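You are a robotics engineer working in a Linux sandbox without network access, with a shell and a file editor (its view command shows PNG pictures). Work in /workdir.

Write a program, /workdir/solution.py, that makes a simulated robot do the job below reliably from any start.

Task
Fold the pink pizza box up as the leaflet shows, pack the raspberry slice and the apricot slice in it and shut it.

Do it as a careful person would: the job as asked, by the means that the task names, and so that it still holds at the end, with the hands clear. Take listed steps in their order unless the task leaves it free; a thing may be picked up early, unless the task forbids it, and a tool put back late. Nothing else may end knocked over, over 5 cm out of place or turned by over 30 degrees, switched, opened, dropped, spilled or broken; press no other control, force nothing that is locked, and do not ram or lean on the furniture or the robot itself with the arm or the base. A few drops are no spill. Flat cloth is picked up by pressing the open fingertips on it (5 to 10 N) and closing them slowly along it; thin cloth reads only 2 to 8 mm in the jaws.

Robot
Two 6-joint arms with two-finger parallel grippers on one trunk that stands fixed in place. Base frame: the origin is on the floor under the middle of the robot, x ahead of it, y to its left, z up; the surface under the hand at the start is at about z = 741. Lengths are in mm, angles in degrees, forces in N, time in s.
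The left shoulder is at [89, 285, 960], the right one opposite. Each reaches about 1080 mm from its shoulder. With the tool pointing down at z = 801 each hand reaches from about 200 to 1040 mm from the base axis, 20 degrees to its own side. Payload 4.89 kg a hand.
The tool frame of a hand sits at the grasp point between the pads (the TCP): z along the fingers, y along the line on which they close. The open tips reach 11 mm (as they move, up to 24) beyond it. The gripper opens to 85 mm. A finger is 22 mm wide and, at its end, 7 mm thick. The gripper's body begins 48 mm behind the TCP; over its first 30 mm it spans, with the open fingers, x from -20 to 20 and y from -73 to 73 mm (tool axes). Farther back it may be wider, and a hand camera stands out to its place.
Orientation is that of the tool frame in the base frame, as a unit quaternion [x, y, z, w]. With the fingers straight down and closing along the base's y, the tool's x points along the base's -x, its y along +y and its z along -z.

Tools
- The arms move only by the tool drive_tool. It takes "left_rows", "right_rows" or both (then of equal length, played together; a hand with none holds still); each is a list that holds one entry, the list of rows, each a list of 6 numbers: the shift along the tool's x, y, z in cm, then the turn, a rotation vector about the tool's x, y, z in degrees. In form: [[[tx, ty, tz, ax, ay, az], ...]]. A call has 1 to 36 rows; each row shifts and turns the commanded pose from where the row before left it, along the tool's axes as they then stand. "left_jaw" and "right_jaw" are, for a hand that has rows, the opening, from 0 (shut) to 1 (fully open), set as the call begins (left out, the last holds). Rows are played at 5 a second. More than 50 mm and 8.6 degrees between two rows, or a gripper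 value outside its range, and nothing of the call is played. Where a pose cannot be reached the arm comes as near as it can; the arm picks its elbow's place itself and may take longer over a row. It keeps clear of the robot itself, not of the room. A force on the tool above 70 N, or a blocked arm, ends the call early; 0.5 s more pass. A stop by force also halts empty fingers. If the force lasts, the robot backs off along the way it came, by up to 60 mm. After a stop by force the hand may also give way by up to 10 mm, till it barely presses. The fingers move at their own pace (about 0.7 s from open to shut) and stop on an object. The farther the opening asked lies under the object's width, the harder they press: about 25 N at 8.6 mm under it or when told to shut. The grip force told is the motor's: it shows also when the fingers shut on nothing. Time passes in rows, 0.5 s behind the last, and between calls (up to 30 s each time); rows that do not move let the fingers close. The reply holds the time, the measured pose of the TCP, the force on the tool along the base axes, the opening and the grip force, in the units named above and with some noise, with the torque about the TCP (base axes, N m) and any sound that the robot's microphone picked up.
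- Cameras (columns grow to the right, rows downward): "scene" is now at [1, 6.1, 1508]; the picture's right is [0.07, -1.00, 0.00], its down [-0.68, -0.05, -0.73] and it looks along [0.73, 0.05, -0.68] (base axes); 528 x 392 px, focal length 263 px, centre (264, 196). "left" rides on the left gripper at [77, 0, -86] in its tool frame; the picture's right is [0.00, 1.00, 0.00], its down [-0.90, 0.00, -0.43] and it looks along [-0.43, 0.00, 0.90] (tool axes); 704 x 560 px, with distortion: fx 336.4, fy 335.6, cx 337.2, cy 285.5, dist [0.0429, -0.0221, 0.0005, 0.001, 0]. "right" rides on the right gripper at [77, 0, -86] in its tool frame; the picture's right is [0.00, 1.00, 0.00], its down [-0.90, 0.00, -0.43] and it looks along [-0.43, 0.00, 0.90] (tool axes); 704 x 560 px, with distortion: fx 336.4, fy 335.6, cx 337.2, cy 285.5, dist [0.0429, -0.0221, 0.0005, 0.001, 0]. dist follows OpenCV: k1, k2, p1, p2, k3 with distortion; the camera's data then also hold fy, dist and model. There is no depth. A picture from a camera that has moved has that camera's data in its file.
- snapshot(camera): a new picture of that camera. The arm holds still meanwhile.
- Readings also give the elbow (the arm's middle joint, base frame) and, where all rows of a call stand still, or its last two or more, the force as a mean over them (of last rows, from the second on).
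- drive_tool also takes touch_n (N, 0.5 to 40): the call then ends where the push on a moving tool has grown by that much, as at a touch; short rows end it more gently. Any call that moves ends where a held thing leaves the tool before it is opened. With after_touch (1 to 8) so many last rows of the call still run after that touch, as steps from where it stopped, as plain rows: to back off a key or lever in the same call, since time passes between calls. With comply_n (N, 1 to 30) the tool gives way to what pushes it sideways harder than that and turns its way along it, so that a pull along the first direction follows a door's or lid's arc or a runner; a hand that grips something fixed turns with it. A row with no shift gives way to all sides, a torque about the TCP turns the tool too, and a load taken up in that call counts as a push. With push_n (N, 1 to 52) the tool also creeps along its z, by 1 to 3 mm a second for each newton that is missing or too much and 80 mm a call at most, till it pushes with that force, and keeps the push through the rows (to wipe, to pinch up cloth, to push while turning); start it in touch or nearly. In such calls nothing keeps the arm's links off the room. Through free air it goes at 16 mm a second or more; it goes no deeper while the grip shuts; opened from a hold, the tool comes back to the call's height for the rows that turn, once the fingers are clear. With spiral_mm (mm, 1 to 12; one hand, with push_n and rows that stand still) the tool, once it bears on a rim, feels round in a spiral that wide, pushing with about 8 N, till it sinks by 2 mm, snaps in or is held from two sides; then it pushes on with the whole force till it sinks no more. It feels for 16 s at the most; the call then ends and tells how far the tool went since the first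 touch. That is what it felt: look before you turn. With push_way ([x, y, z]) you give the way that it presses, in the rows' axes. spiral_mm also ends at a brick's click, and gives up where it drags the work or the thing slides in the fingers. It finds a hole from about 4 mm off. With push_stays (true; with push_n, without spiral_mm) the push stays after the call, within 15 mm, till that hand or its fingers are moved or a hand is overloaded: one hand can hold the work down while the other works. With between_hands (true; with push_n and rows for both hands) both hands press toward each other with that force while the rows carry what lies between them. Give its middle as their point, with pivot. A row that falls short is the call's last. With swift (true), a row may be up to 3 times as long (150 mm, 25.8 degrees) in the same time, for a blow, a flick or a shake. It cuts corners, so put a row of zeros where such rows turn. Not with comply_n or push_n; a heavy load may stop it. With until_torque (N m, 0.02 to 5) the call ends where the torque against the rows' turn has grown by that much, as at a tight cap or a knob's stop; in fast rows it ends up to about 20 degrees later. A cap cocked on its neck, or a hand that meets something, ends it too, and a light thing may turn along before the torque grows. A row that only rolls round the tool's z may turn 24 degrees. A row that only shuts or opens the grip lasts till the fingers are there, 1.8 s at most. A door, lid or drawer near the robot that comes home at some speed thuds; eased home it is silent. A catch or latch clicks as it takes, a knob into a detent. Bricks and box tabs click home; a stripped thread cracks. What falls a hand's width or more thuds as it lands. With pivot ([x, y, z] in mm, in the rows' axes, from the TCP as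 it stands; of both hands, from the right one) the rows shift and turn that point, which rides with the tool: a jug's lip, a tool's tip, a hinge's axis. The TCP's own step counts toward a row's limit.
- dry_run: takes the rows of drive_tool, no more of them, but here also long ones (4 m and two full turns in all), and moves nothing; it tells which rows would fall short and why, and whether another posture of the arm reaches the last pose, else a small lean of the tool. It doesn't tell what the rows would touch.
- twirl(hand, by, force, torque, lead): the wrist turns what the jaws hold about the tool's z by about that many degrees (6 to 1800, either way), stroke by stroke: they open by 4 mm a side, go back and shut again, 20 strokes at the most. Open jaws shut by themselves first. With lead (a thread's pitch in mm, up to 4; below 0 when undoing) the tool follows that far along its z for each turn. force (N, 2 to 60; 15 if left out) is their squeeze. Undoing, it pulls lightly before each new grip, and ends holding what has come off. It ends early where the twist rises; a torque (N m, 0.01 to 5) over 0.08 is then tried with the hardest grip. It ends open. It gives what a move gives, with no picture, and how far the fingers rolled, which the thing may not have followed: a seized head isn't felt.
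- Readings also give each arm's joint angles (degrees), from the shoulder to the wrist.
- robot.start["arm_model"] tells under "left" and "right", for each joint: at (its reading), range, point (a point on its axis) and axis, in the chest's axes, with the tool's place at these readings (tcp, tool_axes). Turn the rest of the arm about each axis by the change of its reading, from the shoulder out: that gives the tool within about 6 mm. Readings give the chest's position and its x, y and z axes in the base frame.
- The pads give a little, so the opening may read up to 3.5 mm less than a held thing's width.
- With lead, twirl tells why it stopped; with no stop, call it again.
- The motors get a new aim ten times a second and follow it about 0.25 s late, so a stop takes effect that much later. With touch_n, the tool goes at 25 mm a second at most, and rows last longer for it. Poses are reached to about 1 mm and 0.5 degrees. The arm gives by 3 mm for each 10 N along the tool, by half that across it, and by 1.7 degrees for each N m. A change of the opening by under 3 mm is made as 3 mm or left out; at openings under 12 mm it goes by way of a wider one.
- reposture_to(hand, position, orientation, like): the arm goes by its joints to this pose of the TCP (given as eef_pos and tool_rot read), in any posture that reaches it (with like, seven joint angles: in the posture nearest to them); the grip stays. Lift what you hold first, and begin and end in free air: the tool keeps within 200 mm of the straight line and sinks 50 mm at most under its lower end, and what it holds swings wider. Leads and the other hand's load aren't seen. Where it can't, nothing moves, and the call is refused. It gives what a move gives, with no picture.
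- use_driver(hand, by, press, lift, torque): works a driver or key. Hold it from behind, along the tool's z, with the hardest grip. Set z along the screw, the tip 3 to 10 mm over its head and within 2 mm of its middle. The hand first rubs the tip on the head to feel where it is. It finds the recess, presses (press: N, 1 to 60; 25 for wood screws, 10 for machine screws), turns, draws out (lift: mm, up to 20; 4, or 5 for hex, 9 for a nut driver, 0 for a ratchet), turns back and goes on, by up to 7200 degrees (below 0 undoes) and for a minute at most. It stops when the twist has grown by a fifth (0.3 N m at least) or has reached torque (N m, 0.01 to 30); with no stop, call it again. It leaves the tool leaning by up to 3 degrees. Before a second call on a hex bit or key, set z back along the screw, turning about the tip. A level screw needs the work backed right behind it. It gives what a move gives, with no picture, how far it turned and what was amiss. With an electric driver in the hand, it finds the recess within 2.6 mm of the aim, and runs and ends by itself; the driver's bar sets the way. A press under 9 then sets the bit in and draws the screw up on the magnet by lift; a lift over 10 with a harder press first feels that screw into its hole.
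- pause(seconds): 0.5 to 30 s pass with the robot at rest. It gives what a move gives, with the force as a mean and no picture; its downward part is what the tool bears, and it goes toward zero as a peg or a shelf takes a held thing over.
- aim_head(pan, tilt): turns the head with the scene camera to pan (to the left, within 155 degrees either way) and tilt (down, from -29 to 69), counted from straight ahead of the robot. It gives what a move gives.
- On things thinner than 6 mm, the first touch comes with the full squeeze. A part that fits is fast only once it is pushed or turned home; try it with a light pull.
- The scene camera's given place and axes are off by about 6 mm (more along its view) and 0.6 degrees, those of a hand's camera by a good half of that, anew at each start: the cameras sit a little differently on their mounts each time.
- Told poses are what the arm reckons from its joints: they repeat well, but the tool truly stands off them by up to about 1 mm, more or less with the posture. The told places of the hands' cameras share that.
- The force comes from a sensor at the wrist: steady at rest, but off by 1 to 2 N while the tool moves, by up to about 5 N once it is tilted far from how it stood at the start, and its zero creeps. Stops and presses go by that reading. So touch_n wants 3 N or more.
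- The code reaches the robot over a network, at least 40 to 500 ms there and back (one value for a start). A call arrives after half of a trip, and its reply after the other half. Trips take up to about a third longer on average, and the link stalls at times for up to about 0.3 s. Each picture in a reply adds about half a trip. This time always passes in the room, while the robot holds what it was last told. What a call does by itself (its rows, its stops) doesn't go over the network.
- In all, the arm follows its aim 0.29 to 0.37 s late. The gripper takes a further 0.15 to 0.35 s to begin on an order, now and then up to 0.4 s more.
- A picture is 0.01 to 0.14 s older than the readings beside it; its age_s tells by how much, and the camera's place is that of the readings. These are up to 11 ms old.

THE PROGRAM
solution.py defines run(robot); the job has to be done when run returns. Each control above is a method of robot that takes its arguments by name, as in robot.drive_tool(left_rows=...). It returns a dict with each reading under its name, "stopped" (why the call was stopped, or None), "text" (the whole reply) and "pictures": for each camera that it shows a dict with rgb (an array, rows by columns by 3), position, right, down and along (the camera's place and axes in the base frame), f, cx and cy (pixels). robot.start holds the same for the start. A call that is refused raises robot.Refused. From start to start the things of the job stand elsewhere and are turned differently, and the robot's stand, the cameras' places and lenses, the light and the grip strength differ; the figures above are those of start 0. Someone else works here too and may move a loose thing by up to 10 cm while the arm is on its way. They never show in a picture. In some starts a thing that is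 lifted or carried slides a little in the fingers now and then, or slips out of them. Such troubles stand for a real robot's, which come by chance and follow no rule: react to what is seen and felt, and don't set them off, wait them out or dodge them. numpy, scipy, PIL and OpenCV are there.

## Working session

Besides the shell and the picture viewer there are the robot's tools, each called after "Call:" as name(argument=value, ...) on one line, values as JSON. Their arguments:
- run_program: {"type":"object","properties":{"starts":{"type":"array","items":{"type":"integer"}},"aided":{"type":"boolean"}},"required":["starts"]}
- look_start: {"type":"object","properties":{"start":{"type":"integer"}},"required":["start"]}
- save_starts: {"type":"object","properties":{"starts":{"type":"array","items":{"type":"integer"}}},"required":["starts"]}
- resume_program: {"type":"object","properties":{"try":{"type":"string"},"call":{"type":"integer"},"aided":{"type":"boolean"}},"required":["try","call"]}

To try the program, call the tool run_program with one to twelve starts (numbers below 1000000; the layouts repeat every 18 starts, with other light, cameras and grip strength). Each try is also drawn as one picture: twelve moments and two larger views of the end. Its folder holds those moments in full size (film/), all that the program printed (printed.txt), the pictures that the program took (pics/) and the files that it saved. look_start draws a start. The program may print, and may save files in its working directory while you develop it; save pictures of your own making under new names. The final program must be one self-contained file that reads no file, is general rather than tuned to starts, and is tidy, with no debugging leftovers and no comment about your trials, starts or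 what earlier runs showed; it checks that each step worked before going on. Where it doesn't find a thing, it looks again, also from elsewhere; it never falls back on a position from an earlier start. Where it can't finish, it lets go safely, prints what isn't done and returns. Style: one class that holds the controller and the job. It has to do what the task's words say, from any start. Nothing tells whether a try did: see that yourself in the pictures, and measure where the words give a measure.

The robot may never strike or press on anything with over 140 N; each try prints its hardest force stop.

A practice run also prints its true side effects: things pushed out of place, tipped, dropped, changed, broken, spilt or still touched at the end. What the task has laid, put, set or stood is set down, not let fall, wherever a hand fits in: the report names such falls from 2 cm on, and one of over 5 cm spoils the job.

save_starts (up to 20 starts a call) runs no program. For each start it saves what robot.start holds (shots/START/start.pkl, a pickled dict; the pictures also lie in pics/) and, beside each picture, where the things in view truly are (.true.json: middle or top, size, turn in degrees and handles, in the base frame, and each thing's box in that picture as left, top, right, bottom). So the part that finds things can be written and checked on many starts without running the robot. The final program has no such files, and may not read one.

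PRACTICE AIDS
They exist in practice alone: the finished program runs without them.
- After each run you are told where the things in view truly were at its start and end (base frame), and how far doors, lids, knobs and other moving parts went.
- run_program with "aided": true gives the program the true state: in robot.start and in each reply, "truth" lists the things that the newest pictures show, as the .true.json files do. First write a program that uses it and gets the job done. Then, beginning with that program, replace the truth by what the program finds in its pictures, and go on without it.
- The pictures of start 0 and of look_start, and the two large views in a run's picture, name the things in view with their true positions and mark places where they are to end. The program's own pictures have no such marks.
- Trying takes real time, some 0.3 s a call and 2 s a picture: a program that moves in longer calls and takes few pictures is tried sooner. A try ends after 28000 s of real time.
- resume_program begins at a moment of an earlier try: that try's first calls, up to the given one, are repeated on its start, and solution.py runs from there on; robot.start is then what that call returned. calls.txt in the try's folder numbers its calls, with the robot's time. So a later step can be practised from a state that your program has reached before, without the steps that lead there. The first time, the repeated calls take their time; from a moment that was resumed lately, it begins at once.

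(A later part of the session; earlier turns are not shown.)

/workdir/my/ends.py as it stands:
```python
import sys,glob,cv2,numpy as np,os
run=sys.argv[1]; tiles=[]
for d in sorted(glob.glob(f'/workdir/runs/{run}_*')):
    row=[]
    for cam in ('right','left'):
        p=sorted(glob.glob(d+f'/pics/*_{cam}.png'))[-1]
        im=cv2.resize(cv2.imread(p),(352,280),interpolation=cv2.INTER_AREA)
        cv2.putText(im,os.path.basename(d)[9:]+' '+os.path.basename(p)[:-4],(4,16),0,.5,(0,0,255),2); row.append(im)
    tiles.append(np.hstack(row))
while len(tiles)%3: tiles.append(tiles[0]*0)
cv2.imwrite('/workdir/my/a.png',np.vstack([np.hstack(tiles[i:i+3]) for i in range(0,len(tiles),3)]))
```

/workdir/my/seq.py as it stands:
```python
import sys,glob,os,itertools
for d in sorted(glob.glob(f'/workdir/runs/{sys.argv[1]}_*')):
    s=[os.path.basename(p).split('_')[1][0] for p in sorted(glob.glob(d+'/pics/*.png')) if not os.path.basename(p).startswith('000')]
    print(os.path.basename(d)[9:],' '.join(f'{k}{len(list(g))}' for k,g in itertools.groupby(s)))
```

Call:
run_program(starts=[720006,720007,720008,720009,720010,720011,720012,720013,720014,720015,720016,720017])

```text
start 720006: the program ran to its end; ended at 876 s after 424 calls; force stops 0; side effects: none; picture: runs/065_start720006/film.png
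truly, at the start (base frame, mm): pink pizza box middle [821.0, 61.0, 742.0], turned -3.0 degrees; raspberry slice middle [778.0, -123.0, 761.0], turned -47.0 degrees; pink pizza box inside top [821.0, 63.0, 744.0], turned -3.0 degrees; apricot slice middle [804.0, -269.0, 761.0], turned 0.0 degrees; pink pizza box left back ear middle [725.0, 154.0, 742.0], turned to 0.0 degrees (shut 90.0, open 0.0); pink pizza box left lid wing middle [738.0, 241.0, 742.0], turned to 0.0 degrees (shut 90.0, open 0.0); pink pizza box left side middle [720.0, 67.0, 742.0], turned to 0.0 degrees (shut 90.0, open 0.0); pink pizza box lid middle [830.0, 233.0, 742.0], turned to 0.0 degrees (shut 90.0, open 0.0); pink pizza box back wall middle [825.0, 150.0, 742.0], turned to -0.0 degrees (shut 90.0, open 0.0); pink pizza box lid flap middle [834.0, 312.0, 742.0], turned to 0.0 degrees (shut 90.0, open 0.0); pink pizza box left front ear middle [715.0, -23.0, 742.0], turned to -0.0 degrees (shut 90.0, open 0.0); pastry board middle [806.0, -224.0, 747.0], turned -93.0 degrees; pink pizza box right lid wing middle [921.0, 231.0, 742.0], turned to 0.0 degrees (shut 90.0, open 0.0); pink pizza box front wall middle [816.0, -27.0, 742.0], turned to -0.0 degrees (shut 90.0, open 0.0); pink pizza box right back ear middle [926.0, 144.0, 742.0], turned to 0.0 degrees (shut 90.0, open 0.0); pink pizza box wall top middle [815.0, -50.0, 742.0], turned to 0.0 degrees (shut 90.0, open 0.0)
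truly, at the end (base frame, mm): pink pizza box middle [773.0, 148.0, 742.0], turned -4.0 degrees
truly, parts that move: pink pizza box left back ear turns from 90 (shut) to 0 (open) degrees: 0 at the start, -78.9 to 150.2 on the way, 89.2 at the end; pink pizza box left lid wing turns from 90 (shut) to 0 (open) degrees: 0 at the start, 0 to 162.5 on the way, 89.1 at the end; pink pizza box left side turns from 90 (shut) to 0 (open) degrees: 0 at the start, 0 to 160.9 on the way, 88.9 at the end; pink pizza box lid turns from 90 (shut) to 0 (open) degrees: 0 at the start, -1.5 to 93 on the way, 93 at the end; pink pizza box back wall turns from 90 (shut) to 0 (open) degrees: -0 at the start, -0.4 to 90.7 on the way, 86.7 at the end; pink pizza box lid flap turns from 90 (shut) to 0 (open) degrees: 0 at the start, 0 to 98.5 on the way, 86 at the end; pink pizza box left front ear turns from 90 (shut) to 0 (open) degrees: -0 at the start, -78.9 to 171 on the way, 89.5 at the end; pink pizza box right lid wing turns from 90 (shut) to 0 (open) degrees: 0 at the start, 0 to 162.6 on the way, 86.9 at the end

start 720007: the program ran to its end; ended at 847 s after 465 calls; force stops 0; side effects: none; picture: runs/065_start720007/film.png
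truly, at the start (base frame, mm): pink pizza box middle [823.0, 117.0, 744.0], turned -6.0 degrees; raspberry slice middle [828.0, -67.0, 763.0], turned 61.0 degrees; pink pizza box inside top [823.0, 119.0, 745.0], turned -6.0 degrees; apricot slice middle [786.0, -211.0, 763.0], turned -3.0 degrees; pastry board middle [791.0, -166.0, 748.0], turned -96.0 degrees; pink pizza box left back ear middle [732.0, 216.0, 744.0], turned to 0.0 degrees (shut 90.0, open 0.0); pink pizza box left lid wing middle [751.0, 301.0, 744.0], turned to 0.0 degrees (shut 90.0, open 0.0); pink pizza box left side middle [722.0, 129.0, 744.0], turned to 0.0 degrees (shut 90.0, open 0.0); pink pizza box inner wall middle [808.0, -16.0, 744.0], turned to 0.0 degrees (shut 90.0, open 0.0); pink pizza box left front ear middle [713.0, 39.0, 744.0], turned to 0.0 degrees (shut 90.0, open 0.0); pink pizza box wall top middle [810.0, 6.0, 744.0], turned to 0.0 degrees (shut 90.0, open 0.0); pink pizza box front wall middle [813.0, 29.0, 744.0], turned to -0.0 degrees (shut 90.0, open 0.0); pink pizza box back wall middle [833.0, 206.0, 744.0], turned to -0.0 degrees (shut 90.0, open 0.0); pink pizza box lid middle [842.0, 289.0, 744.0], turned to -0.0 degrees (shut 90.0, open 0.0); pink pizza box lid flap middle [851.0, 367.0, 744.0], turned to 0.0 degrees (shut 90.0, open 0.0)
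truly, at the end (base frame, mm): pink pizza box middle [770.0, 175.0, 744.0], turned -13.0 degrees
truly, parts that move: pink pizza box left back ear turns from 90 (shut) to 0 (open) degrees: 0 at the start, -77.1 to 150.3 on the way, 89.3 at the end; pink pizza box left lid wing turns from 90 (shut) to 0 (open) degrees: 0 at the start, 0 to 159.8 on the way, 87.9 at the end; pink pizza box left side turns from 90 (shut) to 0 (open) degrees: 0 at the start, 0 to 160.1 on the way, 88.9 at the end; pink pizza box inner wall turns from 90 (shut) to 0 (open) degrees: 0 at the start, 0 to 109 on the way, 94.2 at the end; pink pizza box left front ear turns from 90 (shut) to 0 (open) degrees: 0 at the start, -77.2 to 167.7 on the way, 89.5 at the end; pink pizza box wall top turns from 90 (shut) to 0 (open) degrees: 0 at the start, 0 to 98.3 on the way, 84.7 at the end; pink pizza box front wall turns from 90 (shut) to 0 (open) degrees: -0 at the start, -0.1 to 90.7 on the way, 89.2 at the end; pink pizza box back wall turns from 90 (shut) to 0 (open) degrees: -0 at the start, -0.3 to 90.7 on the way, 86.7 at the end

start 720008: the program ran to its end; ended at 787 s after 401 calls; force stops 0; side effects: none; picture: runs/065_start720008/film.png
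truly, at the start (base frame, mm): pink pizza box middle [793.0, 204.0, 741.0], turned 16.0 degrees; raspberry slice middle [714.0, -50.0, 760.0], turned -134.0 degrees; pink pizza box inside top [792.0, 206.0, 742.0], turned 16.0 degrees; apricot slice middle [801.0, -128.0, 760.0], turned 6.0 degrees; pink pizza box left lid wing middle [658.0, 348.0, 741.0], turned to 0.0 degrees (shut 90.0, open 0.0); pink pizza box left back ear middle [672.0, 262.0, 741.0], turned to 0.0 degrees (shut 90.0, open 0.0); pink pizza box lid flap middle [726.0, 446.0, 741.0], turned to 0.0 degrees (shut 90.0, open 0.0); pink pizza box lid middle [747.0, 370.0, 741.0], turned to 0.0 degrees (shut 90.0, open 0.0); pink pizza box back wall middle [769.0, 290.0, 741.0], turned to -0.0 degrees (shut 90.0, open 0.0); pastry board middle [799.0, -83.0, 745.0], turned -87.0 degrees; pink pizza box left side middle [695.0, 177.0, 741.0], turned to 0.0 degrees (shut 90.0, open 0.0); pink pizza box right lid wing middle [834.0, 397.0, 741.0], turned to 0.0 degrees (shut 90.0, open 0.0); pink pizza box left front ear middle [720.0, 90.0, 741.0], turned to -0.0 degrees (shut 90.0, open 0.0); pink pizza box right back ear middle [866.0, 316.0, 741.0], turned to 0.0 degrees (shut 90.0, open 0.0)
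truly, at the end (base frame, mm): pink pizza box middle [721.0, 221.0, 741.0], turned 2.0 degrees; pink pizza box left back ear middle [659.0, 284.0, 761.0], turned to 89.3 degrees (shut 90.0, open 0.0)
truly, parts that move: pink pizza box left lid wing turns from 90 (shut) to 0 (open) degrees: 0 at the start, 0 to 160.1 on the way, 87.8 at the end; pink pizza box left back ear turns from 90 (shut) to 0 (open) degrees: 0 at the start, -78.9 to 148.8 on the way, 89.3 at the end; pink pizza box lid flap turns from 90 (shut) to 0 (open) degrees: 0 at the start, 0 to 101.2 on the way, 86.2 at the end; pink pizza box lid turns from 90 (shut) to 0 (open) degrees: 0 at the start, -1.5 to 92.9 on the way, 92.9 at the end; pink pizza box back wall turns from 90 (shut) to 0 (open) degrees: -0 at the start, -0.4 to 90.7 on the way, 86.7 at the end; pink pizza box left side turns from 90 (shut) to 0 (open) degrees: 0 at the start, 0 to 160.9 on the way, 88.9 at the end; pink pizza box right lid wing turns from 90 (shut) to 0 (open) degrees: 0 at the start, 0 to 162.6 on the way, 89.2 at the end; pink pizza box left front ear turns from 90 (shut) to 0 (open) degrees: -0 at the start, -78.9 to 169.2 on the way, 89.5 at the end

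start 720009: the program ran to its end; ended at 796 s after 391 calls; force stops 0; side effects: none; picture: runs/065_start720009/film.png
truly, at the start (base frame, mm): pink pizza box middle [898.0, 26.0, 733.0], turned 22.0 degrees; raspberry slice middle [897.0, -191.0, 752.0], turned 75.0 degrees; pink pizza box inside top [898.0, 28.0, 735.0], turned 22.0 degrees; apricot slice middle [932.0, -313.0, 752.0], turned -5.0 degrees; pink pizza box lid flap middle [804.0, 259.0, 733.0], turned to 0.0 degrees (shut 90.0, open 0.0); pink pizza box left lid wing middle [748.0, 154.0, 733.0], turned to 0.0 degrees (shut 90.0, open 0.0); pink pizza box lid middle [834.0, 186.0, 733.0], turned to 0.0 degrees (shut 90.0, open 0.0); pink pizza box left back ear middle [772.0, 70.0, 733.0], turned to 0.0 degrees (shut 90.0, open 0.0); pink pizza box right lid wing middle [918.0, 222.0, 733.0], turned to 0.0 degrees (shut 90.0, open 0.0); pink pizza box back wall middle [865.0, 108.0, 733.0], turned to -0.0 degrees (shut 90.0, open 0.0); pink pizza box right back ear middle [959.0, 146.0, 733.0], turned to 0.0 degrees (shut 90.0, open 0.0); pink pizza box left side middle [805.0, -12.0, 733.0], turned to 0.0 degrees (shut 90.0, open 0.0); pink pizza box right side middle [992.0, 64.0, 733.0], turned to 0.0 degrees (shut 90.0, open 0.0)
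truly, at the end (base frame, mm): pink pizza box middle [838.0, 125.0, 733.0], turned 1.0 degrees
truly, parts that move: pink pizza box lid flap turns from 90 (shut) to 0 (open) degrees: 0 at the start, 0 to 103.8 on the way, 86.1 at the end; pink pizza box left lid wing turns from 90 (shut) to 0 (open) degrees: 0 at the start, 0 to 160.6 on the way, 88.6 at the end; pink pizza box lid turns from 90 (shut) to 0 (open) degrees: 0 at the start, -1.6 to 93 on the way, 93 at the end; pink pizza box left back ear turns from 90 (shut) to 0 (open) degrees: 0 at the start, -77.9 to 149.3 on the way, 89.2 at the end; pink pizza box right lid wing turns from 90 (shut) to 0 (open) degrees: 0 at the start, 0 to 160.1 on the way, 88.2 at the end; pink pizza box back wall turns from 90 (shut) to 0 (open) degrees: -0 at the start, -0.4 to 90.7 on the way, 86.7 at the end; pink pizza box right back ear turns from 90 (shut) to 0 (open) degrees: 0 at the start, -76.2 to 149.1 on the way, 89.2 at the end; pink pizza box left side turns from 90 (shut) to 0 (open) degrees: 0 at the start, 0 to 160.5 on the way, 88.9 at the end

start 720010: the program ran to its end; ended at 797 s after 422 calls; force stops 0; side effects: none; picture: runs/065_start720010/film.png
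truly, at the start (base frame, mm): pink pizza box middle [793.0, 178.0, 745.0], turned -5.0 degrees; raspberry slice middle [731.0, -42.0, 761.0], turned -64.0 degrees; pink pizza box inside top [793.0, 180.0, 746.0], turned -5.0 degrees; apricot slice middle [824.0, -151.0, 764.0], turned -1.0 degrees; pastry board middle [827.0, -106.0, 749.0], turned -94.0 degrees; pink pizza box left lid wing middle [717.0, 360.0, 745.0], turned to 0.0 degrees (shut 90.0, open 0.0); pink pizza box left back ear middle [700.0, 274.0, 745.0], turned to 0.0 degrees (shut 90.0, open 0.0); pink pizza box lid middle [808.0, 349.0, 745.0], turned to 0.0 degrees (shut 90.0, open 0.0); pink pizza box lid flap middle [814.0, 428.0, 745.0], turned to 0.0 degrees (shut 90.0, open 0.0); pink pizza box inner wall middle [782.0, 44.0, 745.0], turned to 0.0 degrees (shut 90.0, open 0.0); pink pizza box back wall middle [801.0, 266.0, 745.0], turned to -0.0 degrees (shut 90.0, open 0.0); pink pizza box left side middle [692.0, 186.0, 745.0], turned to 0.0 degrees (shut 90.0, open 0.0); pink pizza box left front ear middle [685.0, 97.0, 745.0], turned to -0.0 degrees (shut 90.0, open 0.0); pink pizza box wall top middle [784.0, 67.0, 745.0], turned to 0.0 degrees (shut 90.0, open 0.0); pink pizza box front wall middle [786.0, 89.0, 745.0], turned to -0.0 degrees (shut 90.0, open 0.0); pink pizza box right lid wing middle [899.0, 344.0, 745.0], turned to 0.0 degrees (shut 90.0, open 0.0)
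truly, at the end (base frame, mm): pink pizza box middle [729.0, 217.0, 745.0], turned -7.0 degrees; pink pizza box left back ear middle [678.0, 290.0, 764.0], turned to 89.2 degrees (shut 90.0, open 0.0)
truly, parts that move: pink pizza box left lid wing turns from 90 (shut) to 0 (open) degrees: 0 at the start, 0 to 160.5 on the way, 88.4 at the end; pink pizza box left back ear turns from 90 (shut) to 0 (open) degrees: 0 at the start, -78.9 to 150.7 on the way, 89.2 at the end; pink pizza box lid turns from 90 (shut) to 0 (open) degrees: 0 at the start, -1.8 to 93 on the way, 93 at the end; pink pizza box lid flap turns from 90 (shut) to 0 (open) degrees: 0 at the start, 0 to 103.9 on the way, 86.1 at the end; pink pizza box inner wall turns from 90 (shut) to 0 (open) degrees: 0 at the start, 0 to 108.1 on the way, 92.5 at the end; pink pizza box back wall turns from 90 (shut) to 0 (open) degrees: -0 at the start, -0.3 to 90.7 on the way, 86.7 at the end; pink pizza box left side turns from 90 (shut) to 0 (open) degrees: 0 at the start, 0 to 160.8 on the way, 88.9 at the end; pink pizza box left front ear turns from 90 (shut) to 0 (open) degrees: -0 at the start, -78.9 to 169 on the way, 89.5 at the end

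start 720011: the program ran to its end; ended at 814 s after 375 calls; force stops 0; side effects: none; picture: runs/065_start720011/film.png
truly, at the start (base frame, mm): pink pizza box middle [849.0, 92.0, 747.0], turned 21.0 degrees; raspberry slice middle [778.0, -136.0, 766.0], turned -155.0 degrees; pink pizza box inside top [848.0, 93.0, 749.0], turned 21.0 degrees; apricot slice middle [866.0, -227.0, 766.0], turned 9.0 degrees; pink pizza box left lid wing middle [702.0, 223.0, 747.0], turned to 0.0 degrees (shut 90.0, open 0.0); pink pizza box lid flap middle [760.0, 327.0, 747.0], turned to 0.0 degrees (shut 90.0, open 0.0); pink pizza box lid middle [788.0, 253.0, 747.0], turned to 0.0 degrees (shut 90.0, open 0.0); pink pizza box left back ear middle [723.0, 138.0, 747.0], turned to 0.0 degrees (shut 90.0, open 0.0); pink pizza box back wall middle [817.0, 175.0, 747.0], turned to -0.0 degrees (shut 90.0, open 0.0); pink pizza box right lid wing middle [873.0, 287.0, 747.0], turned to 0.0 degrees (shut 90.0, open 0.0); pastry board middle [861.0, -182.0, 752.0], turned -84.0 degrees; pink pizza box left side middle [754.0, 56.0, 747.0], turned to 0.0 degrees (shut 90.0, open 0.0); pink pizza box right back ear middle [912.0, 209.0, 747.0], turned to 0.0 degrees (shut 90.0, open 0.0); pink pizza box left front ear middle [786.0, -28.0, 747.0], turned to -0.0 degrees (shut 90.0, open 0.0); pink pizza box right side middle [943.0, 127.0, 747.0], turned to 0.0 degrees (shut 90.0, open 0.0)
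truly, at the end (base frame, mm): pink pizza box middle [782.0, 135.0, 747.0], turned 5.0 degrees
truly, parts that move: pink pizza box left lid wing turns from 90 (shut) to 0 (open) degrees: 0 at the start, 0 to 162.3 on the way, 89.5 at the end; pink pizza box lid flap turns from 90 (shut) to 0 (open) degrees: 0 at the start, 0 to 100.6 on the way, 86 at the end; pink pizza box lid turns from 90 (shut) to 0 (open) degrees: 0 at the start, -1.5 to 93 on the way, 93 at the end; pink pizza box left back ear turns from 90 (shut) to 0 (open) degrees: 0 at the start, -78.8 to 147.6 on the way, 89.3 at the end; pink pizza box back wall turns from 90 (shut) to 0 (open) degrees: -0 at the start, -0.4 to 90.7 on the way, 86.7 at the end; pink pizza box right lid wing turns from 90 (shut) to 0 (open) degrees: 0 at the start, 0 to 163.4 on the way, 90.7 at the end; pink pizza box left side turns from 90 (shut) to 0 (open) degrees: 0 at the start, 0 to 160.7 on the way, 88.9 at the end; pink pizza box right back ear turns from 90 (shut) to 0 (open) degrees: 0 at the start, -77.4 to 148.8 on the way, 89.3 at the end

start 720012: the program ran to its end; ended at 857 s after 420 calls; force stops 0; side effects: none; picture: runs/065_start720012/film.png
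truly, at the start (base frame, mm): pink pizza box middle [803.0, 207.0, 744.0], turned 11.0 degrees; raspberry slice middle [852.0, 20.0, 763.0], turned 144.0 degrees; pink pizza box inside top [803.0, 209.0, 745.0], turned 11.0 degrees; apricot slice middle [867.0, -117.0, 763.0], turned 14.0 degrees; pink pizza box left lid wing middle [680.0, 361.0, 744.0], turned to 0.0 degrees (shut 90.0, open 0.0); pink pizza box lid flap middle [755.0, 454.0, 744.0], turned to 0.0 degrees (shut 90.0, open 0.0); pink pizza box left back ear middle [687.0, 274.0, 744.0], turned to 0.0 degrees (shut 90.0, open 0.0); pink pizza box lid middle [770.0, 376.0, 744.0], turned to 0.0 degrees (shut 90.0, open 0.0); pink pizza box back wall middle [786.0, 294.0, 744.0], turned to -0.0 degrees (shut 90.0, open 0.0); pink pizza box left side middle [704.0, 188.0, 744.0], turned to 0.0 degrees (shut 90.0, open 0.0); pink pizza box right lid wing middle [859.0, 397.0, 744.0], turned to 0.0 degrees (shut 90.0, open 0.0); pink pizza box right back ear middle [885.0, 313.0, 744.0], turned to 0.0 degrees (shut 90.0, open 0.0)
truly, at the end (base frame, mm): pink pizza box middle [728.0, 221.0, 744.0], turned 10.0 degrees; pink pizza box left back ear middle [658.0, 275.0, 764.0], turned to 89.2 degrees (shut 90.0, open 0.0)
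truly, parts that move: pink pizza box left lid wing turns from 90 (shut) to 0 (open) degrees: 0 at the start, 0 to 163.2 on the way, 89.9 at the end; pink pizza box lid flap turns from 90 (shut) to 0 (open) degrees: 0 at the start, 0 to 101.3 on the way, 86 at the end; pink pizza box left back ear turns from 90 (shut) to 0 (open) degrees: 0 at the start, -78.9 to 149 on the way, 89.2 at the end; pink pizza box lid turns from 90 (shut) to 0 (open) degrees: 0 at the start, -1.5 to 93.1 on the way, 93.1 at the end; pink pizza box back wall turns from 90 (shut) to 0 (open) degrees: -0 at the start, -0.4 to 90.7 on the way, 86.7 at the end; pink pizza box left side turns from 90 (shut) to 0 (open) degrees: 0 at the start, 0 to 160.9 on the way, 88.9 at the end; pink pizza box right lid wing turns from 90 (shut) to 0 (open) degrees: 0 at the start, 0 to 162.9 on the way, 90.2 at the end; pink pizza box right back ear turns from 90 (shut) to 0 (open) degrees: 0 at the start, -77.3 to 149 on the way, 89.2 at the end

start 720013: the program ran to its end; ended at 789 s after 403 calls; force stops 0; side effects: none; picture: runs/065_start720013/film.png
truly, at the start (base frame, mm): pink pizza box middle [796.0, 209.0, 746.0], turned 8.0 degrees; raspberry slice middle [833.0, 4.0, 765.0], turned -2.0 degrees; pink pizza box inside top [796.0, 210.0, 747.0], turned 8.0 degrees; apricot slice middle [903.0, -135.0, 765.0], turned 0.0 degrees; pink pizza box left lid wing middle [682.0, 370.0, 746.0], turned to 0.0 degrees (shut 90.0, open 0.0); pink pizza box left back ear middle [684.0, 283.0, 746.0], turned to 0.0 degrees (shut 90.0, open 0.0); pink pizza box lid middle [773.0, 379.0, 746.0], turned to 0.0 degrees (shut 90.0, open 0.0); pink pizza box back wall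 middle [784.0, 297.0, 746.0], turned to -0.0 degrees (shut 90.0, open 0.0); pink pizza box lid flap middle [763.0, 458.0, 746.0], turned to 0.0 degrees (shut 90.0, open 0.0); pink pizza box left side middle [696.0, 195.0, 746.0], turned to 0.0 degrees (shut 90.0, open 0.0); pink pizza box right lid wing middle [864.0, 394.0, 746.0], turned to 0.0 degrees (shut 90.0, open 0.0); pink pizza box right back ear middle [884.0, 309.0, 746.0], turned to 0.0 degrees (shut 90.0, open 0.0); pink pizza box left front ear middle [708.0, 106.0, 746.0], turned to -0.0 degrees (shut 90.0, open 0.0); pink pizza box right side middle [896.0, 222.0, 746.0], turned to 0.0 degrees (shut 90.0, open 0.0); pink pizza box front wall middle [807.0, 121.0, 746.0], turned to -0.0 degrees (shut 90.0, open 0.0); pink pizza box wall top middle [810.0, 98.0, 746.0], turned to 0.0 degrees (shut 90.0, open 0.0)
truly, at the end (base frame, mm): pink pizza box middle [745.0, 201.0, 746.0], turned 7.0 degrees
truly, parts that move: pink pizza box left lid wing turns from 90 (shut) to 0 (open) degrees: 0 at the start, 0 to 160.3 on the way, 88.5 at the end; pink pizza box left back ear turns from 90 (shut) to 0 (open) degrees: 0 at the start, -78.9 to 150.8 on the way, 89.4 at the end; pink pizza box lid turns from 90 (shut) to 0 (open) degrees: 0 at the start, -1.4 to 92.8 on the way, 92.8 at the end; pink pizza box back wall turns from 90 (shut) to 0 (open) degrees: -0 at the start, -0.3 to 90.7 on the way, 86.7 at the end; pink pizza box lid flap turns from 90 (shut) to 0 (open) degrees: 0 at the start, 0 to 101.2 on the way, 86.2 at the end; pink pizza box left side turns from 90 (shut) to 0 (open) degrees: 0 at the start, 0 to 160.7 on the way, 88.9 at the end; pink pizza box right lid wing turns from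 90 (shut) to 0 (open) degrees: 0 at the start, 0 to 162.5 on the way, 89.5 at the end; pink pizza box right back ear turns from 90 (shut) to 0 (open) degrees: 0 at the start, -76.5 to 149.8 on the way, 89.4 at the end

start 720014: the program ran to its end; ended at 782 s after 365 calls; force stops 0; side effects: none; picture: runs/065_start720014/film.png
truly, at the start (base frame, mm): pink pizza box middle [808.0, 7.0, 750.0], turned -7.0 degrees; raspberry slice middle [708.0, -200.0, 769.0], turned 22.0 degrees; pink pizza box inside top [808.0, 9.0, 752.0], turned -7.0 degrees; apricot slice middle [748.0, -323.0, 769.0], turned -10.0 degrees; pastry board middle [758.0, -280.0, 755.0], turned -103.0 degrees; pink pizza box left back ear middle [719.0, 106.0, 750.0], turned to 0.0 degrees (shut 90.0, open 0.0); pink pizza box left lid wing middle [738.0, 191.0, 750.0], turned to 0.0 degrees (shut 90.0, open 0.0); pink pizza box left side middle [708.0, 19.0, 750.0], turned to 0.0 degrees (shut 90.0, open 0.0); pink pizza box left front ear middle [697.0, -70.0, 750.0], turned to -0.0 degrees (shut 90.0, open 0.0); pink pizza box back wall middle [819.0, 95.0, 750.0], turned to -0.0 degrees (shut 90.0, open 0.0); pink pizza box lid middle [829.0, 178.0, 750.0], turned to 0.0 degrees (shut 90.0, open 0.0); pink pizza box lid flap middle [838.0, 257.0, 750.0], turned to 0.0 degrees (shut 90.0, open 0.0)
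truly, at the end (base frame, mm): pink pizza box middle [775.0, 144.0, 750.0], turned -10.0 degrees
truly, parts that move: pink pizza box left back ear turns from 90 (shut) to 0 (open) degrees: 0 at the start, -78.9 to 151.5 on the way, 89.2 at the end; pink pizza box left lid wing turns from 90 (shut) to 0 (open) degrees: 0 at the start, 0 to 162.6 on the way, 86.9 at the end; pink pizza box left side turns from 90 (shut) to 0 (open) degrees: 0 at the start, 0 to 160.9 on the way, 88.9 at the end; pink pizza box left front ear turns from 90 (shut) to 0 (open) degrees: -0 at the start, -78.9 to 167.8 on the way, 89.5 at the end; pink pizza box back wall turns from 90 (shut) to 0 (open) degrees: -0 at the start, -0.3 to 90.7 on the way, 86.7 at the end; pink pizza box lid turns from 90 (shut) to 0 (open) degrees: 0 at the start, -1.6 to 93 on the way, 93 at the end; pink pizza box lid flap turns from 90 (shut) to 0 (open) degrees: 0 at the start, 0 to 101.1 on the way, 86.1 at the end; pink pizza box right lid wing turns from 90 (shut) to 0 (open) degrees: 0 at the start, 0 to 162.6 on the way, 86.9 at the end

start 720015: the program ran to its end; ended at 832 s after 400 calls; force stops 0; side effects: none; picture: runs/065_start720015/film.png
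truly, at the start (base frame, mm): pink pizza box middle [821.0, 192.0, 744.0], turned -6.0 degrees; raspberry slice middle [761.0, 6.0, 763.0], turned 115.0 degrees; pink pizza box inside top [822.0, 193.0, 746.0], turned -6.0 degrees; apricot slice middle [790.0, -137.0, 763.0], turned -3.0 degrees; pink pizza box left back ear middle [730.0, 289.0, 744.0], turned to 0.0 degrees (shut 90.0, open 0.0); pink pizza box left lid wing middle [747.0, 375.0, 744.0], turned to 0.0 degrees (shut 90.0, open 0.0); pink pizza box left side middle [721.0, 202.0, 744.0], turned to 0.0 degrees (shut 90.0, open 0.0); pink pizza box back wall middle [830.0, 280.0, 744.0], turned to -0.0 degrees (shut 90.0, open 0.0); pink pizza box lid middle [838.0, 363.0, 744.0], turned to 0.0 degrees (shut 90.0, open 0.0); pink pizza box left front ear middle [712.0, 112.0, 744.0], turned to -0.0 degrees (shut 90.0, open 0.0); pink pizza box lid flap middle [846.0, 442.0, 744.0], turned to 0.0 degrees (shut 90.0, open 0.0); pink pizza box front wall middle [813.0, 103.0, 744.0], turned to -0.0 degrees (shut 90.0, open 0.0); pink pizza box wall top middle [811.0, 81.0, 744.0], turned to 0.0 degrees (shut 90.0, open 0.0); pink pizza box right back ear middle [930.0, 270.0, 744.0], turned to 0.0 degrees (shut 90.0, open 0.0); pink pizza box right lid wing middle [929.0, 357.0, 744.0], turned to 0.0 degrees (shut 90.0, open 0.0); pink pizza box inner wall middle [808.0, 58.0, 744.0], turned to 0.0 degrees (shut 90.0, open 0.0)
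truly, at the end (base frame, mm): pink pizza box middle [763.0, 186.0, 744.0], turned -3.0 degrees
truly, parts that move: pink pizza box left back ear turns from 90 (shut) to 0 (open) degrees: 0 at the start, -78.9 to 149.3 on the way, 89.3 at the end; pink pizza box left lid wing turns from 90 (shut) to 0 (open) degrees: 0 at the start, 0 to 161.3 on the way, 88.9 at the end; pink pizza box left side turns from 90 (shut) to 0 (open) degrees: 0 at the start, 0 to 160.8 on the way, 88.9 at the end; pink pizza box back wall turns from 90 (shut) to 0 (open) degrees: -0 at the start, -0.4 to 90.7 on the way, 86.7 at the end; pink pizza box lid turns from 90 (shut) to 0 (open) degrees: 0 at the start, -1.6 to 92.9 on the way, 92.9 at the end; pink pizza box left front ear turns from 90 (shut) to 0 (open) degrees: -0 at the start, -78.9 to 168.5 on the way, 89.5 at the end; pink pizza box lid flap turns from 90 (shut) to 0 (open) degrees: 0 at the start, 0 to 102.9 on the way, 86.2 at the end; pink pizza box front wall turns from 90 (shut) to 0 (open) degrees: -0 at the start, -0.1 to 90.7 on the way, 89.2 at the end

start 720016: the program ran to its end; ended at 881 s after 438 calls; force stops 0; side effects: none; picture: runs/065_start720016/film.png
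truly, at the start (base frame, mm): pink pizza box middle [755.0, 424.0, 751.0], turned 6.0 degrees; raspberry slice middle [829.0, 229.0, 770.0], turned -64.0 degrees; pink pizza box inside top [755.0, 426.0, 752.0], turned 6.0 degrees; apricot slice middle [791.0, 96.0, 770.0], turned 9.0 degrees; pink pizza box left back ear middle [645.0, 501.0, 751.0], turned to 0.0 degrees (shut 90.0, open 0.0); pink pizza box left side middle [654.0, 413.0, 751.0], turned to 0.0 degrees (shut 90.0, open 0.0); pink pizza box left lid wing middle [645.0, 588.0, 751.0], turned to 0.0 degrees (shut 90.0, open 0.0); pastry board middle [786.0, 141.0, 755.0], turned -84.0 degrees; pink pizza box left front ear middle [664.0, 324.0, 751.0], turned to -0.0 degrees (shut 90.0, open 0.0); pink pizza box back wall middle [746.0, 513.0, 751.0], turned to -0.0 degrees (shut 90.0, open 0.0); pink pizza box lid middle [737.0, 596.0, 751.0], turned to 0.0 degrees (shut 90.0, open 0.0); pink pizza box lid flap middle [728.0, 674.0, 751.0], turned to 0.0 degrees (shut 90.0, open 0.0); pink pizza box front wall middle [765.0, 336.0, 751.0], turned to -0.0 degrees (shut 90.0, open 0.0); pink pizza box wall top middle [767.0, 313.0, 751.0], turned to 0.0 degrees (shut 90.0, open 0.0)
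truly, at the end (base frame, mm): pink pizza box middle [624.0, 349.0, 751.0], turned 5.0 degrees; pink pizza box left back ear middle [558.0, 409.0, 771.0], turned to 89.3 degrees (shut 90.0, open 0.0); pink pizza box back wall middle [617.0, 419.0, 770.0], turned to 86.6 degrees (shut 90.0, open 0.0); pink pizza box left lid wing middle [546.0, 346.0, 776.0], turned to 89.3 degrees (shut 90.0, open 0.0); pink pizza box left side middle [542.0, 341.0, 770.0], turned to 88.9 degrees (shut 90.0, open 0.0); pink pizza box lid middle [623.0, 356.0, 790.0], turned to 92.8 degrees (shut 90.0, open 0.0); pink pizza box wall top middle [630.0, 283.0, 790.0], turned to 81.6 degrees (shut 90.0, open 0.0); pink pizza box lid flap middle [629.0, 291.0, 776.0], turned to 86.3 degrees (shut 90.0, open 0.0); pink pizza box right lid wing middle [700.0, 360.0, 776.0], turned to 90.0 degrees (shut 90.0, open 0.0); pink pizza box inner wall middle [629.0, 287.0, 772.0], turned to 97.3 degrees (shut 90.0, open 0.0); pink pizza box right side middle [705.0, 356.0, 770.0], turned to 88.9 degrees (shut 90.0, open 0.0); pink pizza box front wall middle [630.0, 280.0, 770.0], turned to 89.3 degrees (shut 90.0, open 0.0)
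truly, parts that move: pink pizza box left back ear turns from 90 (shut) to 0 (open) degrees: 0 at the start, -78.9 to 150.3 on the way, 89.3 at the end; pink pizza box left side turns from 90 (shut) to 0 (open) degrees: 0 at the start, 0 to 160.9 on the way, 88.9 at the end; pink pizza box left lid wing turns from 90 (shut) to 0 (open) degrees: 0 at the start, 0 to 162.8 on the way, 89.3 at the end; pink pizza box left front ear turns from 90 (shut) to 0 (open) degrees: -0 at the start, -78.9 to 167.6 on the way, 89.5 at the end; pink pizza box back wall turns from 90 (shut) to 0 (open) degrees: -0 at the start, -0.3 to 90.7 on the way, 86.6 at the end; pink pizza box lid turns from 90 (shut) to 0 (open) degrees: 0 at the start, -1.5 to 92.8 on the way, 92.8 at the end; pink pizza box lid flap turns from 90 (shut) to 0 (open) degrees: 0 at the start, 0 to 98.1 on the way, 86.3 at the end; pink pizza box front wall turns from 90 (shut) to 0 (open) degrees: -0 at the start, -0.1 to 90.7 on the way, 89.3 at the end

start 720017: the program ran to its end; ended at 821 s after 421 calls; force stops 0; side effects: none; picture: runs/065_start720017/film.png
truly, at the start (base frame, mm): pink pizza box middle [752.0, 263.0, 748.0], turned 19.0 degrees; raspberry slice middle [828.0, -128.0, 764.0], turned -173.0 degrees; pink pizza box inside top [751.0, 265.0, 750.0], turned 19.0 degrees; apricot slice middle [823.0, -62.0, 767.0], turned 18.0 degrees; pink pizza box left lid wing middle [607.0, 397.0, 748.0], turned to 0.0 degrees (shut 90.0, open 0.0); pink pizza box lid middle [694.0, 425.0, 748.0], turned to 0.0 degrees (shut 90.0, open 0.0); pink pizza box left back ear middle [627.0, 312.0, 748.0], turned to 0.0 degrees (shut 90.0, open 0.0); pink pizza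 box lid flap middle [668.0, 500.0, 748.0], turned to 0.0 degrees (shut 90.0, open 0.0); pink pizza box back wall middle [722.0, 347.0, 748.0], turned to -0.0 degrees (shut 90.0, open 0.0); pink pizza box right lid wing middle [779.0, 458.0, 748.0], turned to 0.0 degrees (shut 90.0, open 0.0); pink pizza box left side middle [656.0, 229.0, 748.0], turned to 0.0 degrees (shut 90.0, open 0.0); pink pizza box right back ear middle [817.0, 380.0, 748.0], turned to 0.0 degrees (shut 90.0, open 0.0); pink pizza box right side middle [847.0, 297.0, 748.0], turned to 0.0 degrees (shut 90.0, open 0.0); pink pizza box left front ear middle [686.0, 145.0, 748.0], turned to -0.0 degrees (shut 90.0, open 0.0); pink pizza box front wall middle [781.0, 179.0, 748.0], turned to -0.0 degrees (shut 90.0, open 0.0); pink pizza box wall top middle [789.0, 158.0, 748.0], turned to 0.0 degrees (shut 90.0, open 0.0)
truly, at the end (base frame, mm): pink pizza box middle [695.0, 252.0, 748.0], turned 5.0 degrees; pink pizza box left back ear middle [630.0, 313.0, 768.0], turned to 89.3 degrees (shut 90.0, open 0.0); pink pizza box back wall middle [689.0, 322.0, 768.0], turned to 86.7 degrees (shut 90.0, open 0.0); pink pizza box left lid wing middle [618.0, 250.0, 773.0], turned to 88.4 degrees (shut 90.0, open 0.0); pink pizza box left side middle [614.0, 245.0, 768.0], turned to 88.9 degrees (shut 90.0, open 0.0)
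truly, parts that move: pink pizza box left lid wing turns from 90 (shut) to 0 (open) degrees: 0 at the start, 0 to 160.3 on the way, 88.4 at the end; pink pizza box lid turns from 90 (shut) to 0 (open) degrees: 0 at the start, -1.5 to 92.8 on the way, 92.8 at the end; pink pizza box left back ear turns from 90 (shut) to 0 (open) degrees: 0 at the start, -78.9 to 149.5 on the way, 89.3 at the end; pink pizza box lid flap turns from 90 (shut) to 0 (open) degrees: 0 at the start, 0 to 100.8 on the way, 86.3 at the end; pink pizza box back wall turns from 90 (shut) to 0 (open) degrees: -0 at the start, -0.3 to 90.7 on the way, 86.7 at the end; pink pizza box right lid wing turns from 90 (shut) to 0 (open) degrees: 0 at the start, 0 to 161.8 on the way, 88.5 at the end; pink pizza box left side turns from 90 (shut) to 0 (open) degrees: 0 at the start, 0 to 160.7 on the way, 88.9 at the end; pink pizza box right back ear turns from 90 (shut) to 0 (open) degrees: 0 at the start, -77 to 150.2 on the way, 89.4 at the end
```

```bash
cd /workdir && cmp solution.py my/final_065.py && echo same && python3 my/ends.py 065 && python3 my/seq.py 065
```

```text
same
720006 s1 l9 r3 l9 r4 l3 r3 l10 r17 l3
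720007 s1 l9 r3 l10 r4 l3 r3 l11 r22 l3
720008 s1 l9 r3 l10 r4 l3 r3 l11 r17 l3
720009 s1 l9 r3 l10 r4 l3 r3 l11 r17 l3
720010 s1 l9 r3 l10 r4 l3 r3 l11 r17 l3
720011 s1 l9 r3 l9 r4 l3 r3 l11 r17 l3
720012 s1 l9 r3 l9 r4 l3 r3 l11 r17 l3
720013 s1 l8 r3 l10 r4 l3 r3 l11 r17 l3
720014 s1 l9 r3 l10 r4 l3 r3 l9 r17 l3
720015 s1 l9 r3 l9 r4 l3 r3 s1 l14 r17 l3
720016 s1 l8 r3 l13 r3 l3 r3 s1 l14 r3 l5 r9 l3
720017 s1 l8 r3 l10 r4 l3 r3 l11 r17 l3
```

View /workdir/my/a.png

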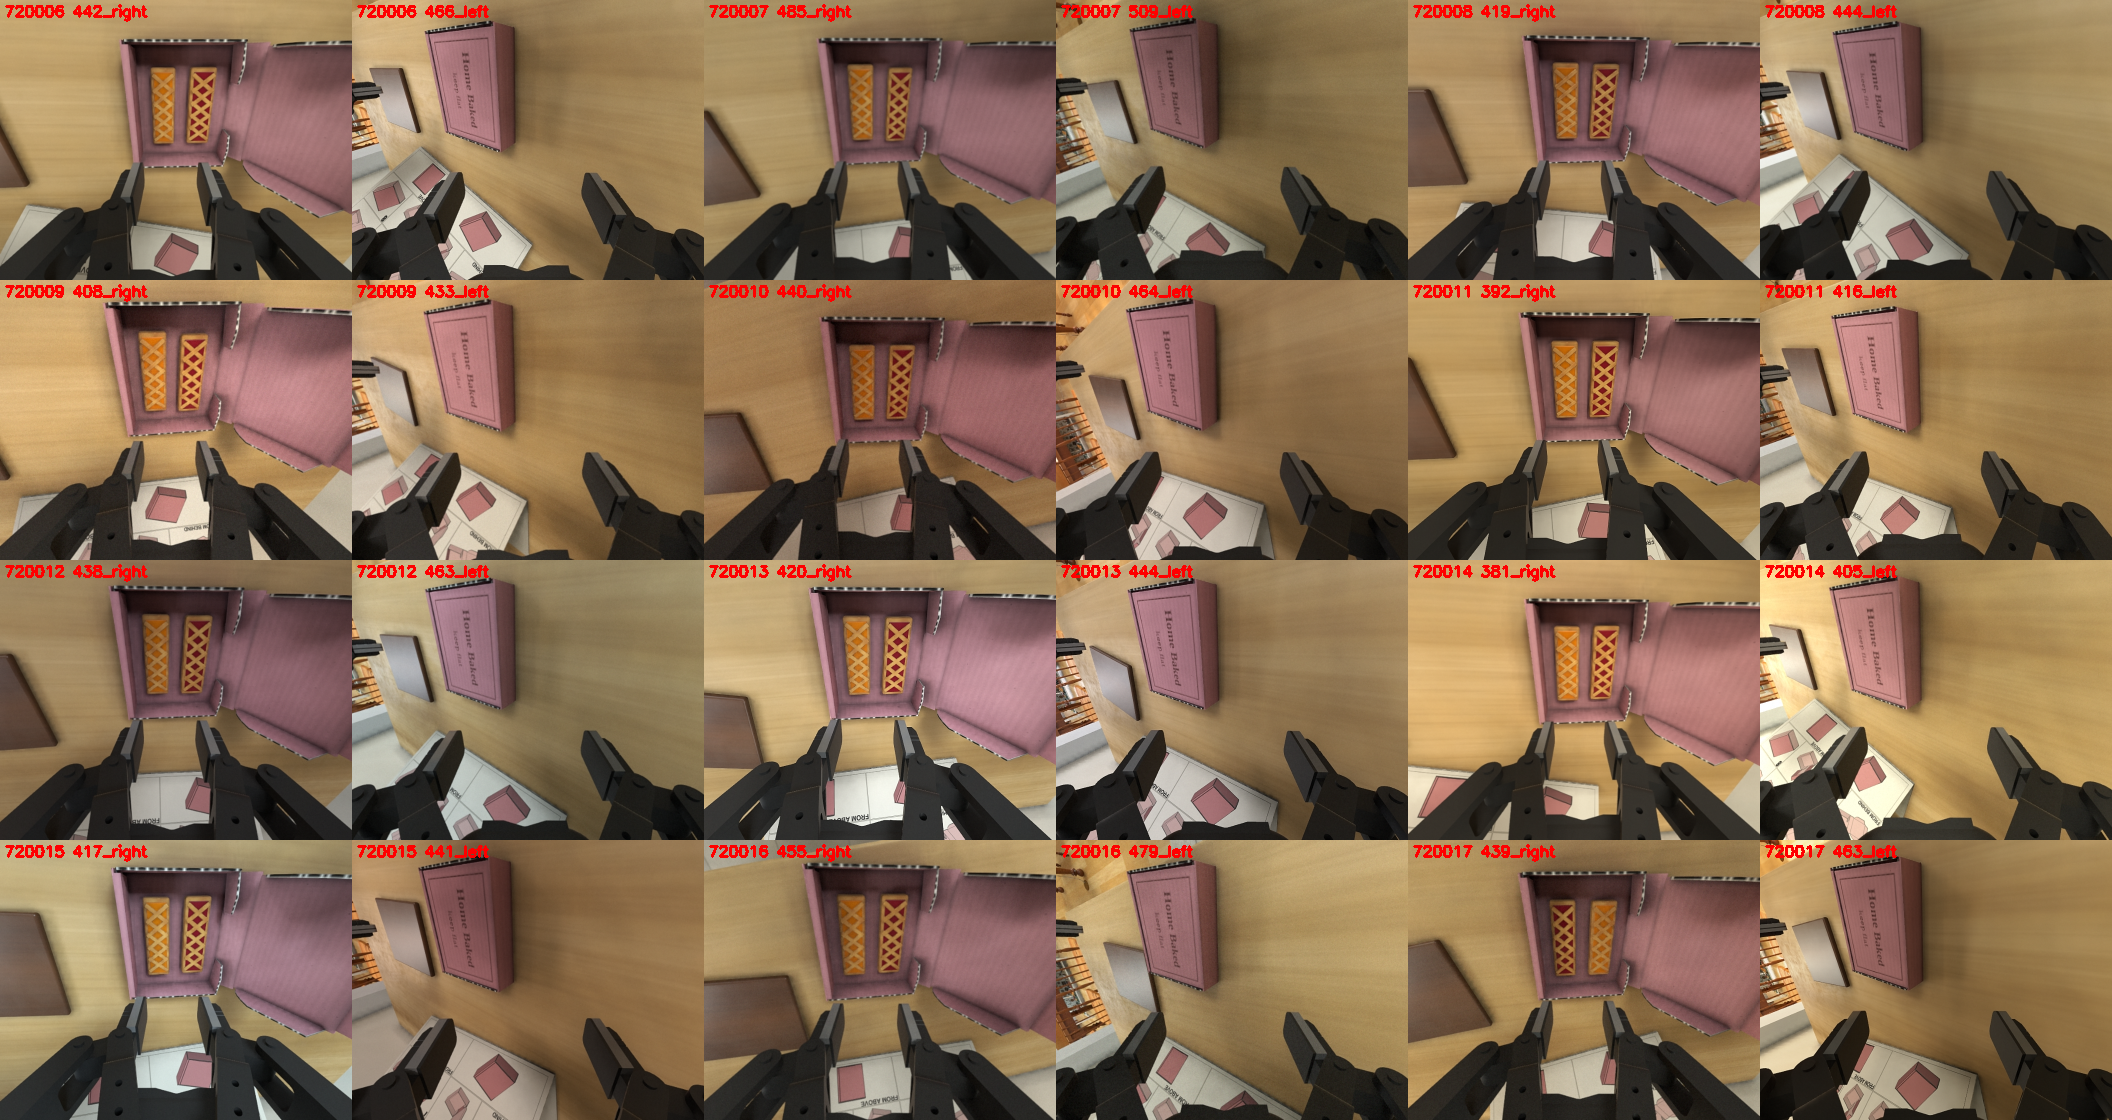

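```bash
cd /workdir && cat my/pp.py | head -40; cat my/dur.py | head -30; ls -d */065* 2>/dev/null | head -20
```

```text
import glob,cv2,numpy as np,os,sys
run,a,b=sys.argv[1],int(sys.argv[2]),int(sys.argv[3]); cols=int(sys.argv[4]) if len(sys.argv)>4 else 4
ps=sorted(glob.glob(f'/workdir/runs/{run}/pics/*.png'))[a:b or None]
t=[]; w=1600//cols
for p in ps:
    im=cv2.resize(cv2.imread(p),(w,w*560//704),interpolation=cv2.INTER_AREA); cv2.putText(im,os.path.basename(p)[:-4],(4,16),0,.5,(0,0,255),2); t.append(im)
while len(t)%cols: t.append(t[0]*0)
cv2.imwrite('/workdir/my/a.png',np.vstack([np.hstack(t[i:i+cols]) for i in range(0,len(t),cols)]))
import sys,re
run,n=sys.argv[1],int(sys.argv[2])
L=[l.split() for l in open(f'/workdir/runs/{run}/calls.txt') if re.match(r'\d+ [\d.]+ s',l)]
i=[k for k,l in enumerate(L) if l[3]=='snapshot'][-n]
print(run,' '.join(f'[S{b[0]}]' if b[3]=='snapshot' else f'{float(b[1])-float(a[1]):.1f}' for a,b in zip(L[i-1:],L[i:])))
runs/065_start720006
runs/065_start720007
runs/065_start720008
runs/065_start720009
runs/065_start720010
runs/065_start720011
runs/065_start720012
runs/065_start720013
runs/065_start720014
runs/065_start720015
runs/065_start720016
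runs/065_start720017
```

```bash
cd /workdir && python3 my/pp.py 065_start720007 -25 -3 6 && python3 my/dur.py 065_start720007 25 && cp my/a.png my/b.png && python3 my/pp.py 065_start720016 -22 -3 6 && python3 my/dur.py 065_start720016 22
```

```text
065_start720007 [S274] 2.6 [S276] 2.6 [S278] 1.7 2.9 1.3 [S282] 1.5 [S284] 1.6 1.9 2.0 1.9 1.8 0.9 0.9 0.9 0.9 1.0 0.9 1.9 2.3 0.9 0.9 0.9 0.9 0.9 1.9 1.9 0.9 0.9 0.9 1.0 0.9 1.9 1.9 0.9 0.9 0.9 0.9 1.0 1.9 1.9 1.5 2.9 0.9 0.9 0.9 0.9 0.9 [S326] 1.2 0.9 0.9 0.9 0.9 0.9 [S333] 2.7 0.9 0.9 0.9 0.9 0.9 [S340] 2.9 0.9 0.9 0.9 0.9 0.9 2.1 1.7 1.5 [S350] 2.9 [S352] 2.3 [S354] 1.6 1.5 1.3 [S358] 1.6 [S360] 1.7 2.1 1.9 2.0 1.9 0.9 0.9 0.9 0.9 0.9 1.5 3.7 0.9 0.9 1.0 0.9 0.9 2.3 1.5 1.5 [S381] 2.9 [S383] 2.2 [S385] 1.6 1.5 1.3 [S389] 1.6 [S391] 1.7 2.1 1.9 1.9 1.9 0.9 0.9 1.0 0.9 0.9 1.5 3.7 0.9 0.9 0.9 0.9 0.9 [S409] 1.2 0.9 0.9 0.9 0.9 0.9 [S416] 2.1 0.9 0.9 0.9 0.9 0.9 [S423] 2.9 0.9 0.9 0.9 1.1 1.0 2.5 1.9 1.3 [S433] 4.6 3.3 [S436] 1.7 1.6 1.1 [S440] 4.2 5.4 2.1 1.3 2.4 3.9 1.7 0.9 1.3 1.5 1.5 2.9 4.0 2.5 1.7 [S456] 2.5 4.1 0.9 0.9 0.9 0.9 0.9 1.1 4.4
065_start720016 [S287] 4.5 6.5 3.4 4.0 3.5 [S293] 2.3 2.1 2.1 3.4 [S298] 2.8 [S300] 3.5 [S302] 2.2 5.3 1.2 3.6 2.0 [S308] 1.8 [S310] 1.8 2.2 2.1 2.0 2.0 1.1 1.0 1.0 1.0 1.2 1.6 3.0 1.1 1.0 1.0 1.0 1.1 [S328] 1.4 1.0 1.1 1.0 1.0 1.0 [S335] 2.9 1.0 1.0 1.1 1.0 1.0 [S342] 3.0 1.1 1.0 1.0 1.0 1.0 2.3 2.6 1.2 2.4 5.3 [S354] 3.1 [S356] 2.4 [S358] 1.7 1.9 1.4 [S362] 1.7 [S364] 1.9 2.0 2.0 2.0 2.1 1.0 1.0 1.0 1.1 1.0 1.6 3.2 1.1 1.0 1.0 1.0 1.1 [S382] 1.4 1.0 1.1 1.0 1.0 1.0 [S389] 2.2 1.0 1.1 1.0 1.0 1.0 [S396] 3.0 1.1 1.0 1.0 1.0 1.1 2.3 2.0 1.4 [S406] 4.7 2.1 [S409] 1.9 1.6 1.3 [S413] 3.6 5.4 2.2 1.4 1.6 4.1 1.8 1.0 1.4 1.7 1.6 3.0 4.1 2.6 1.8 [S429] 2.0 1.0 1.0 1.0 1.1 1.2 2.4 1.4 4.9
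```

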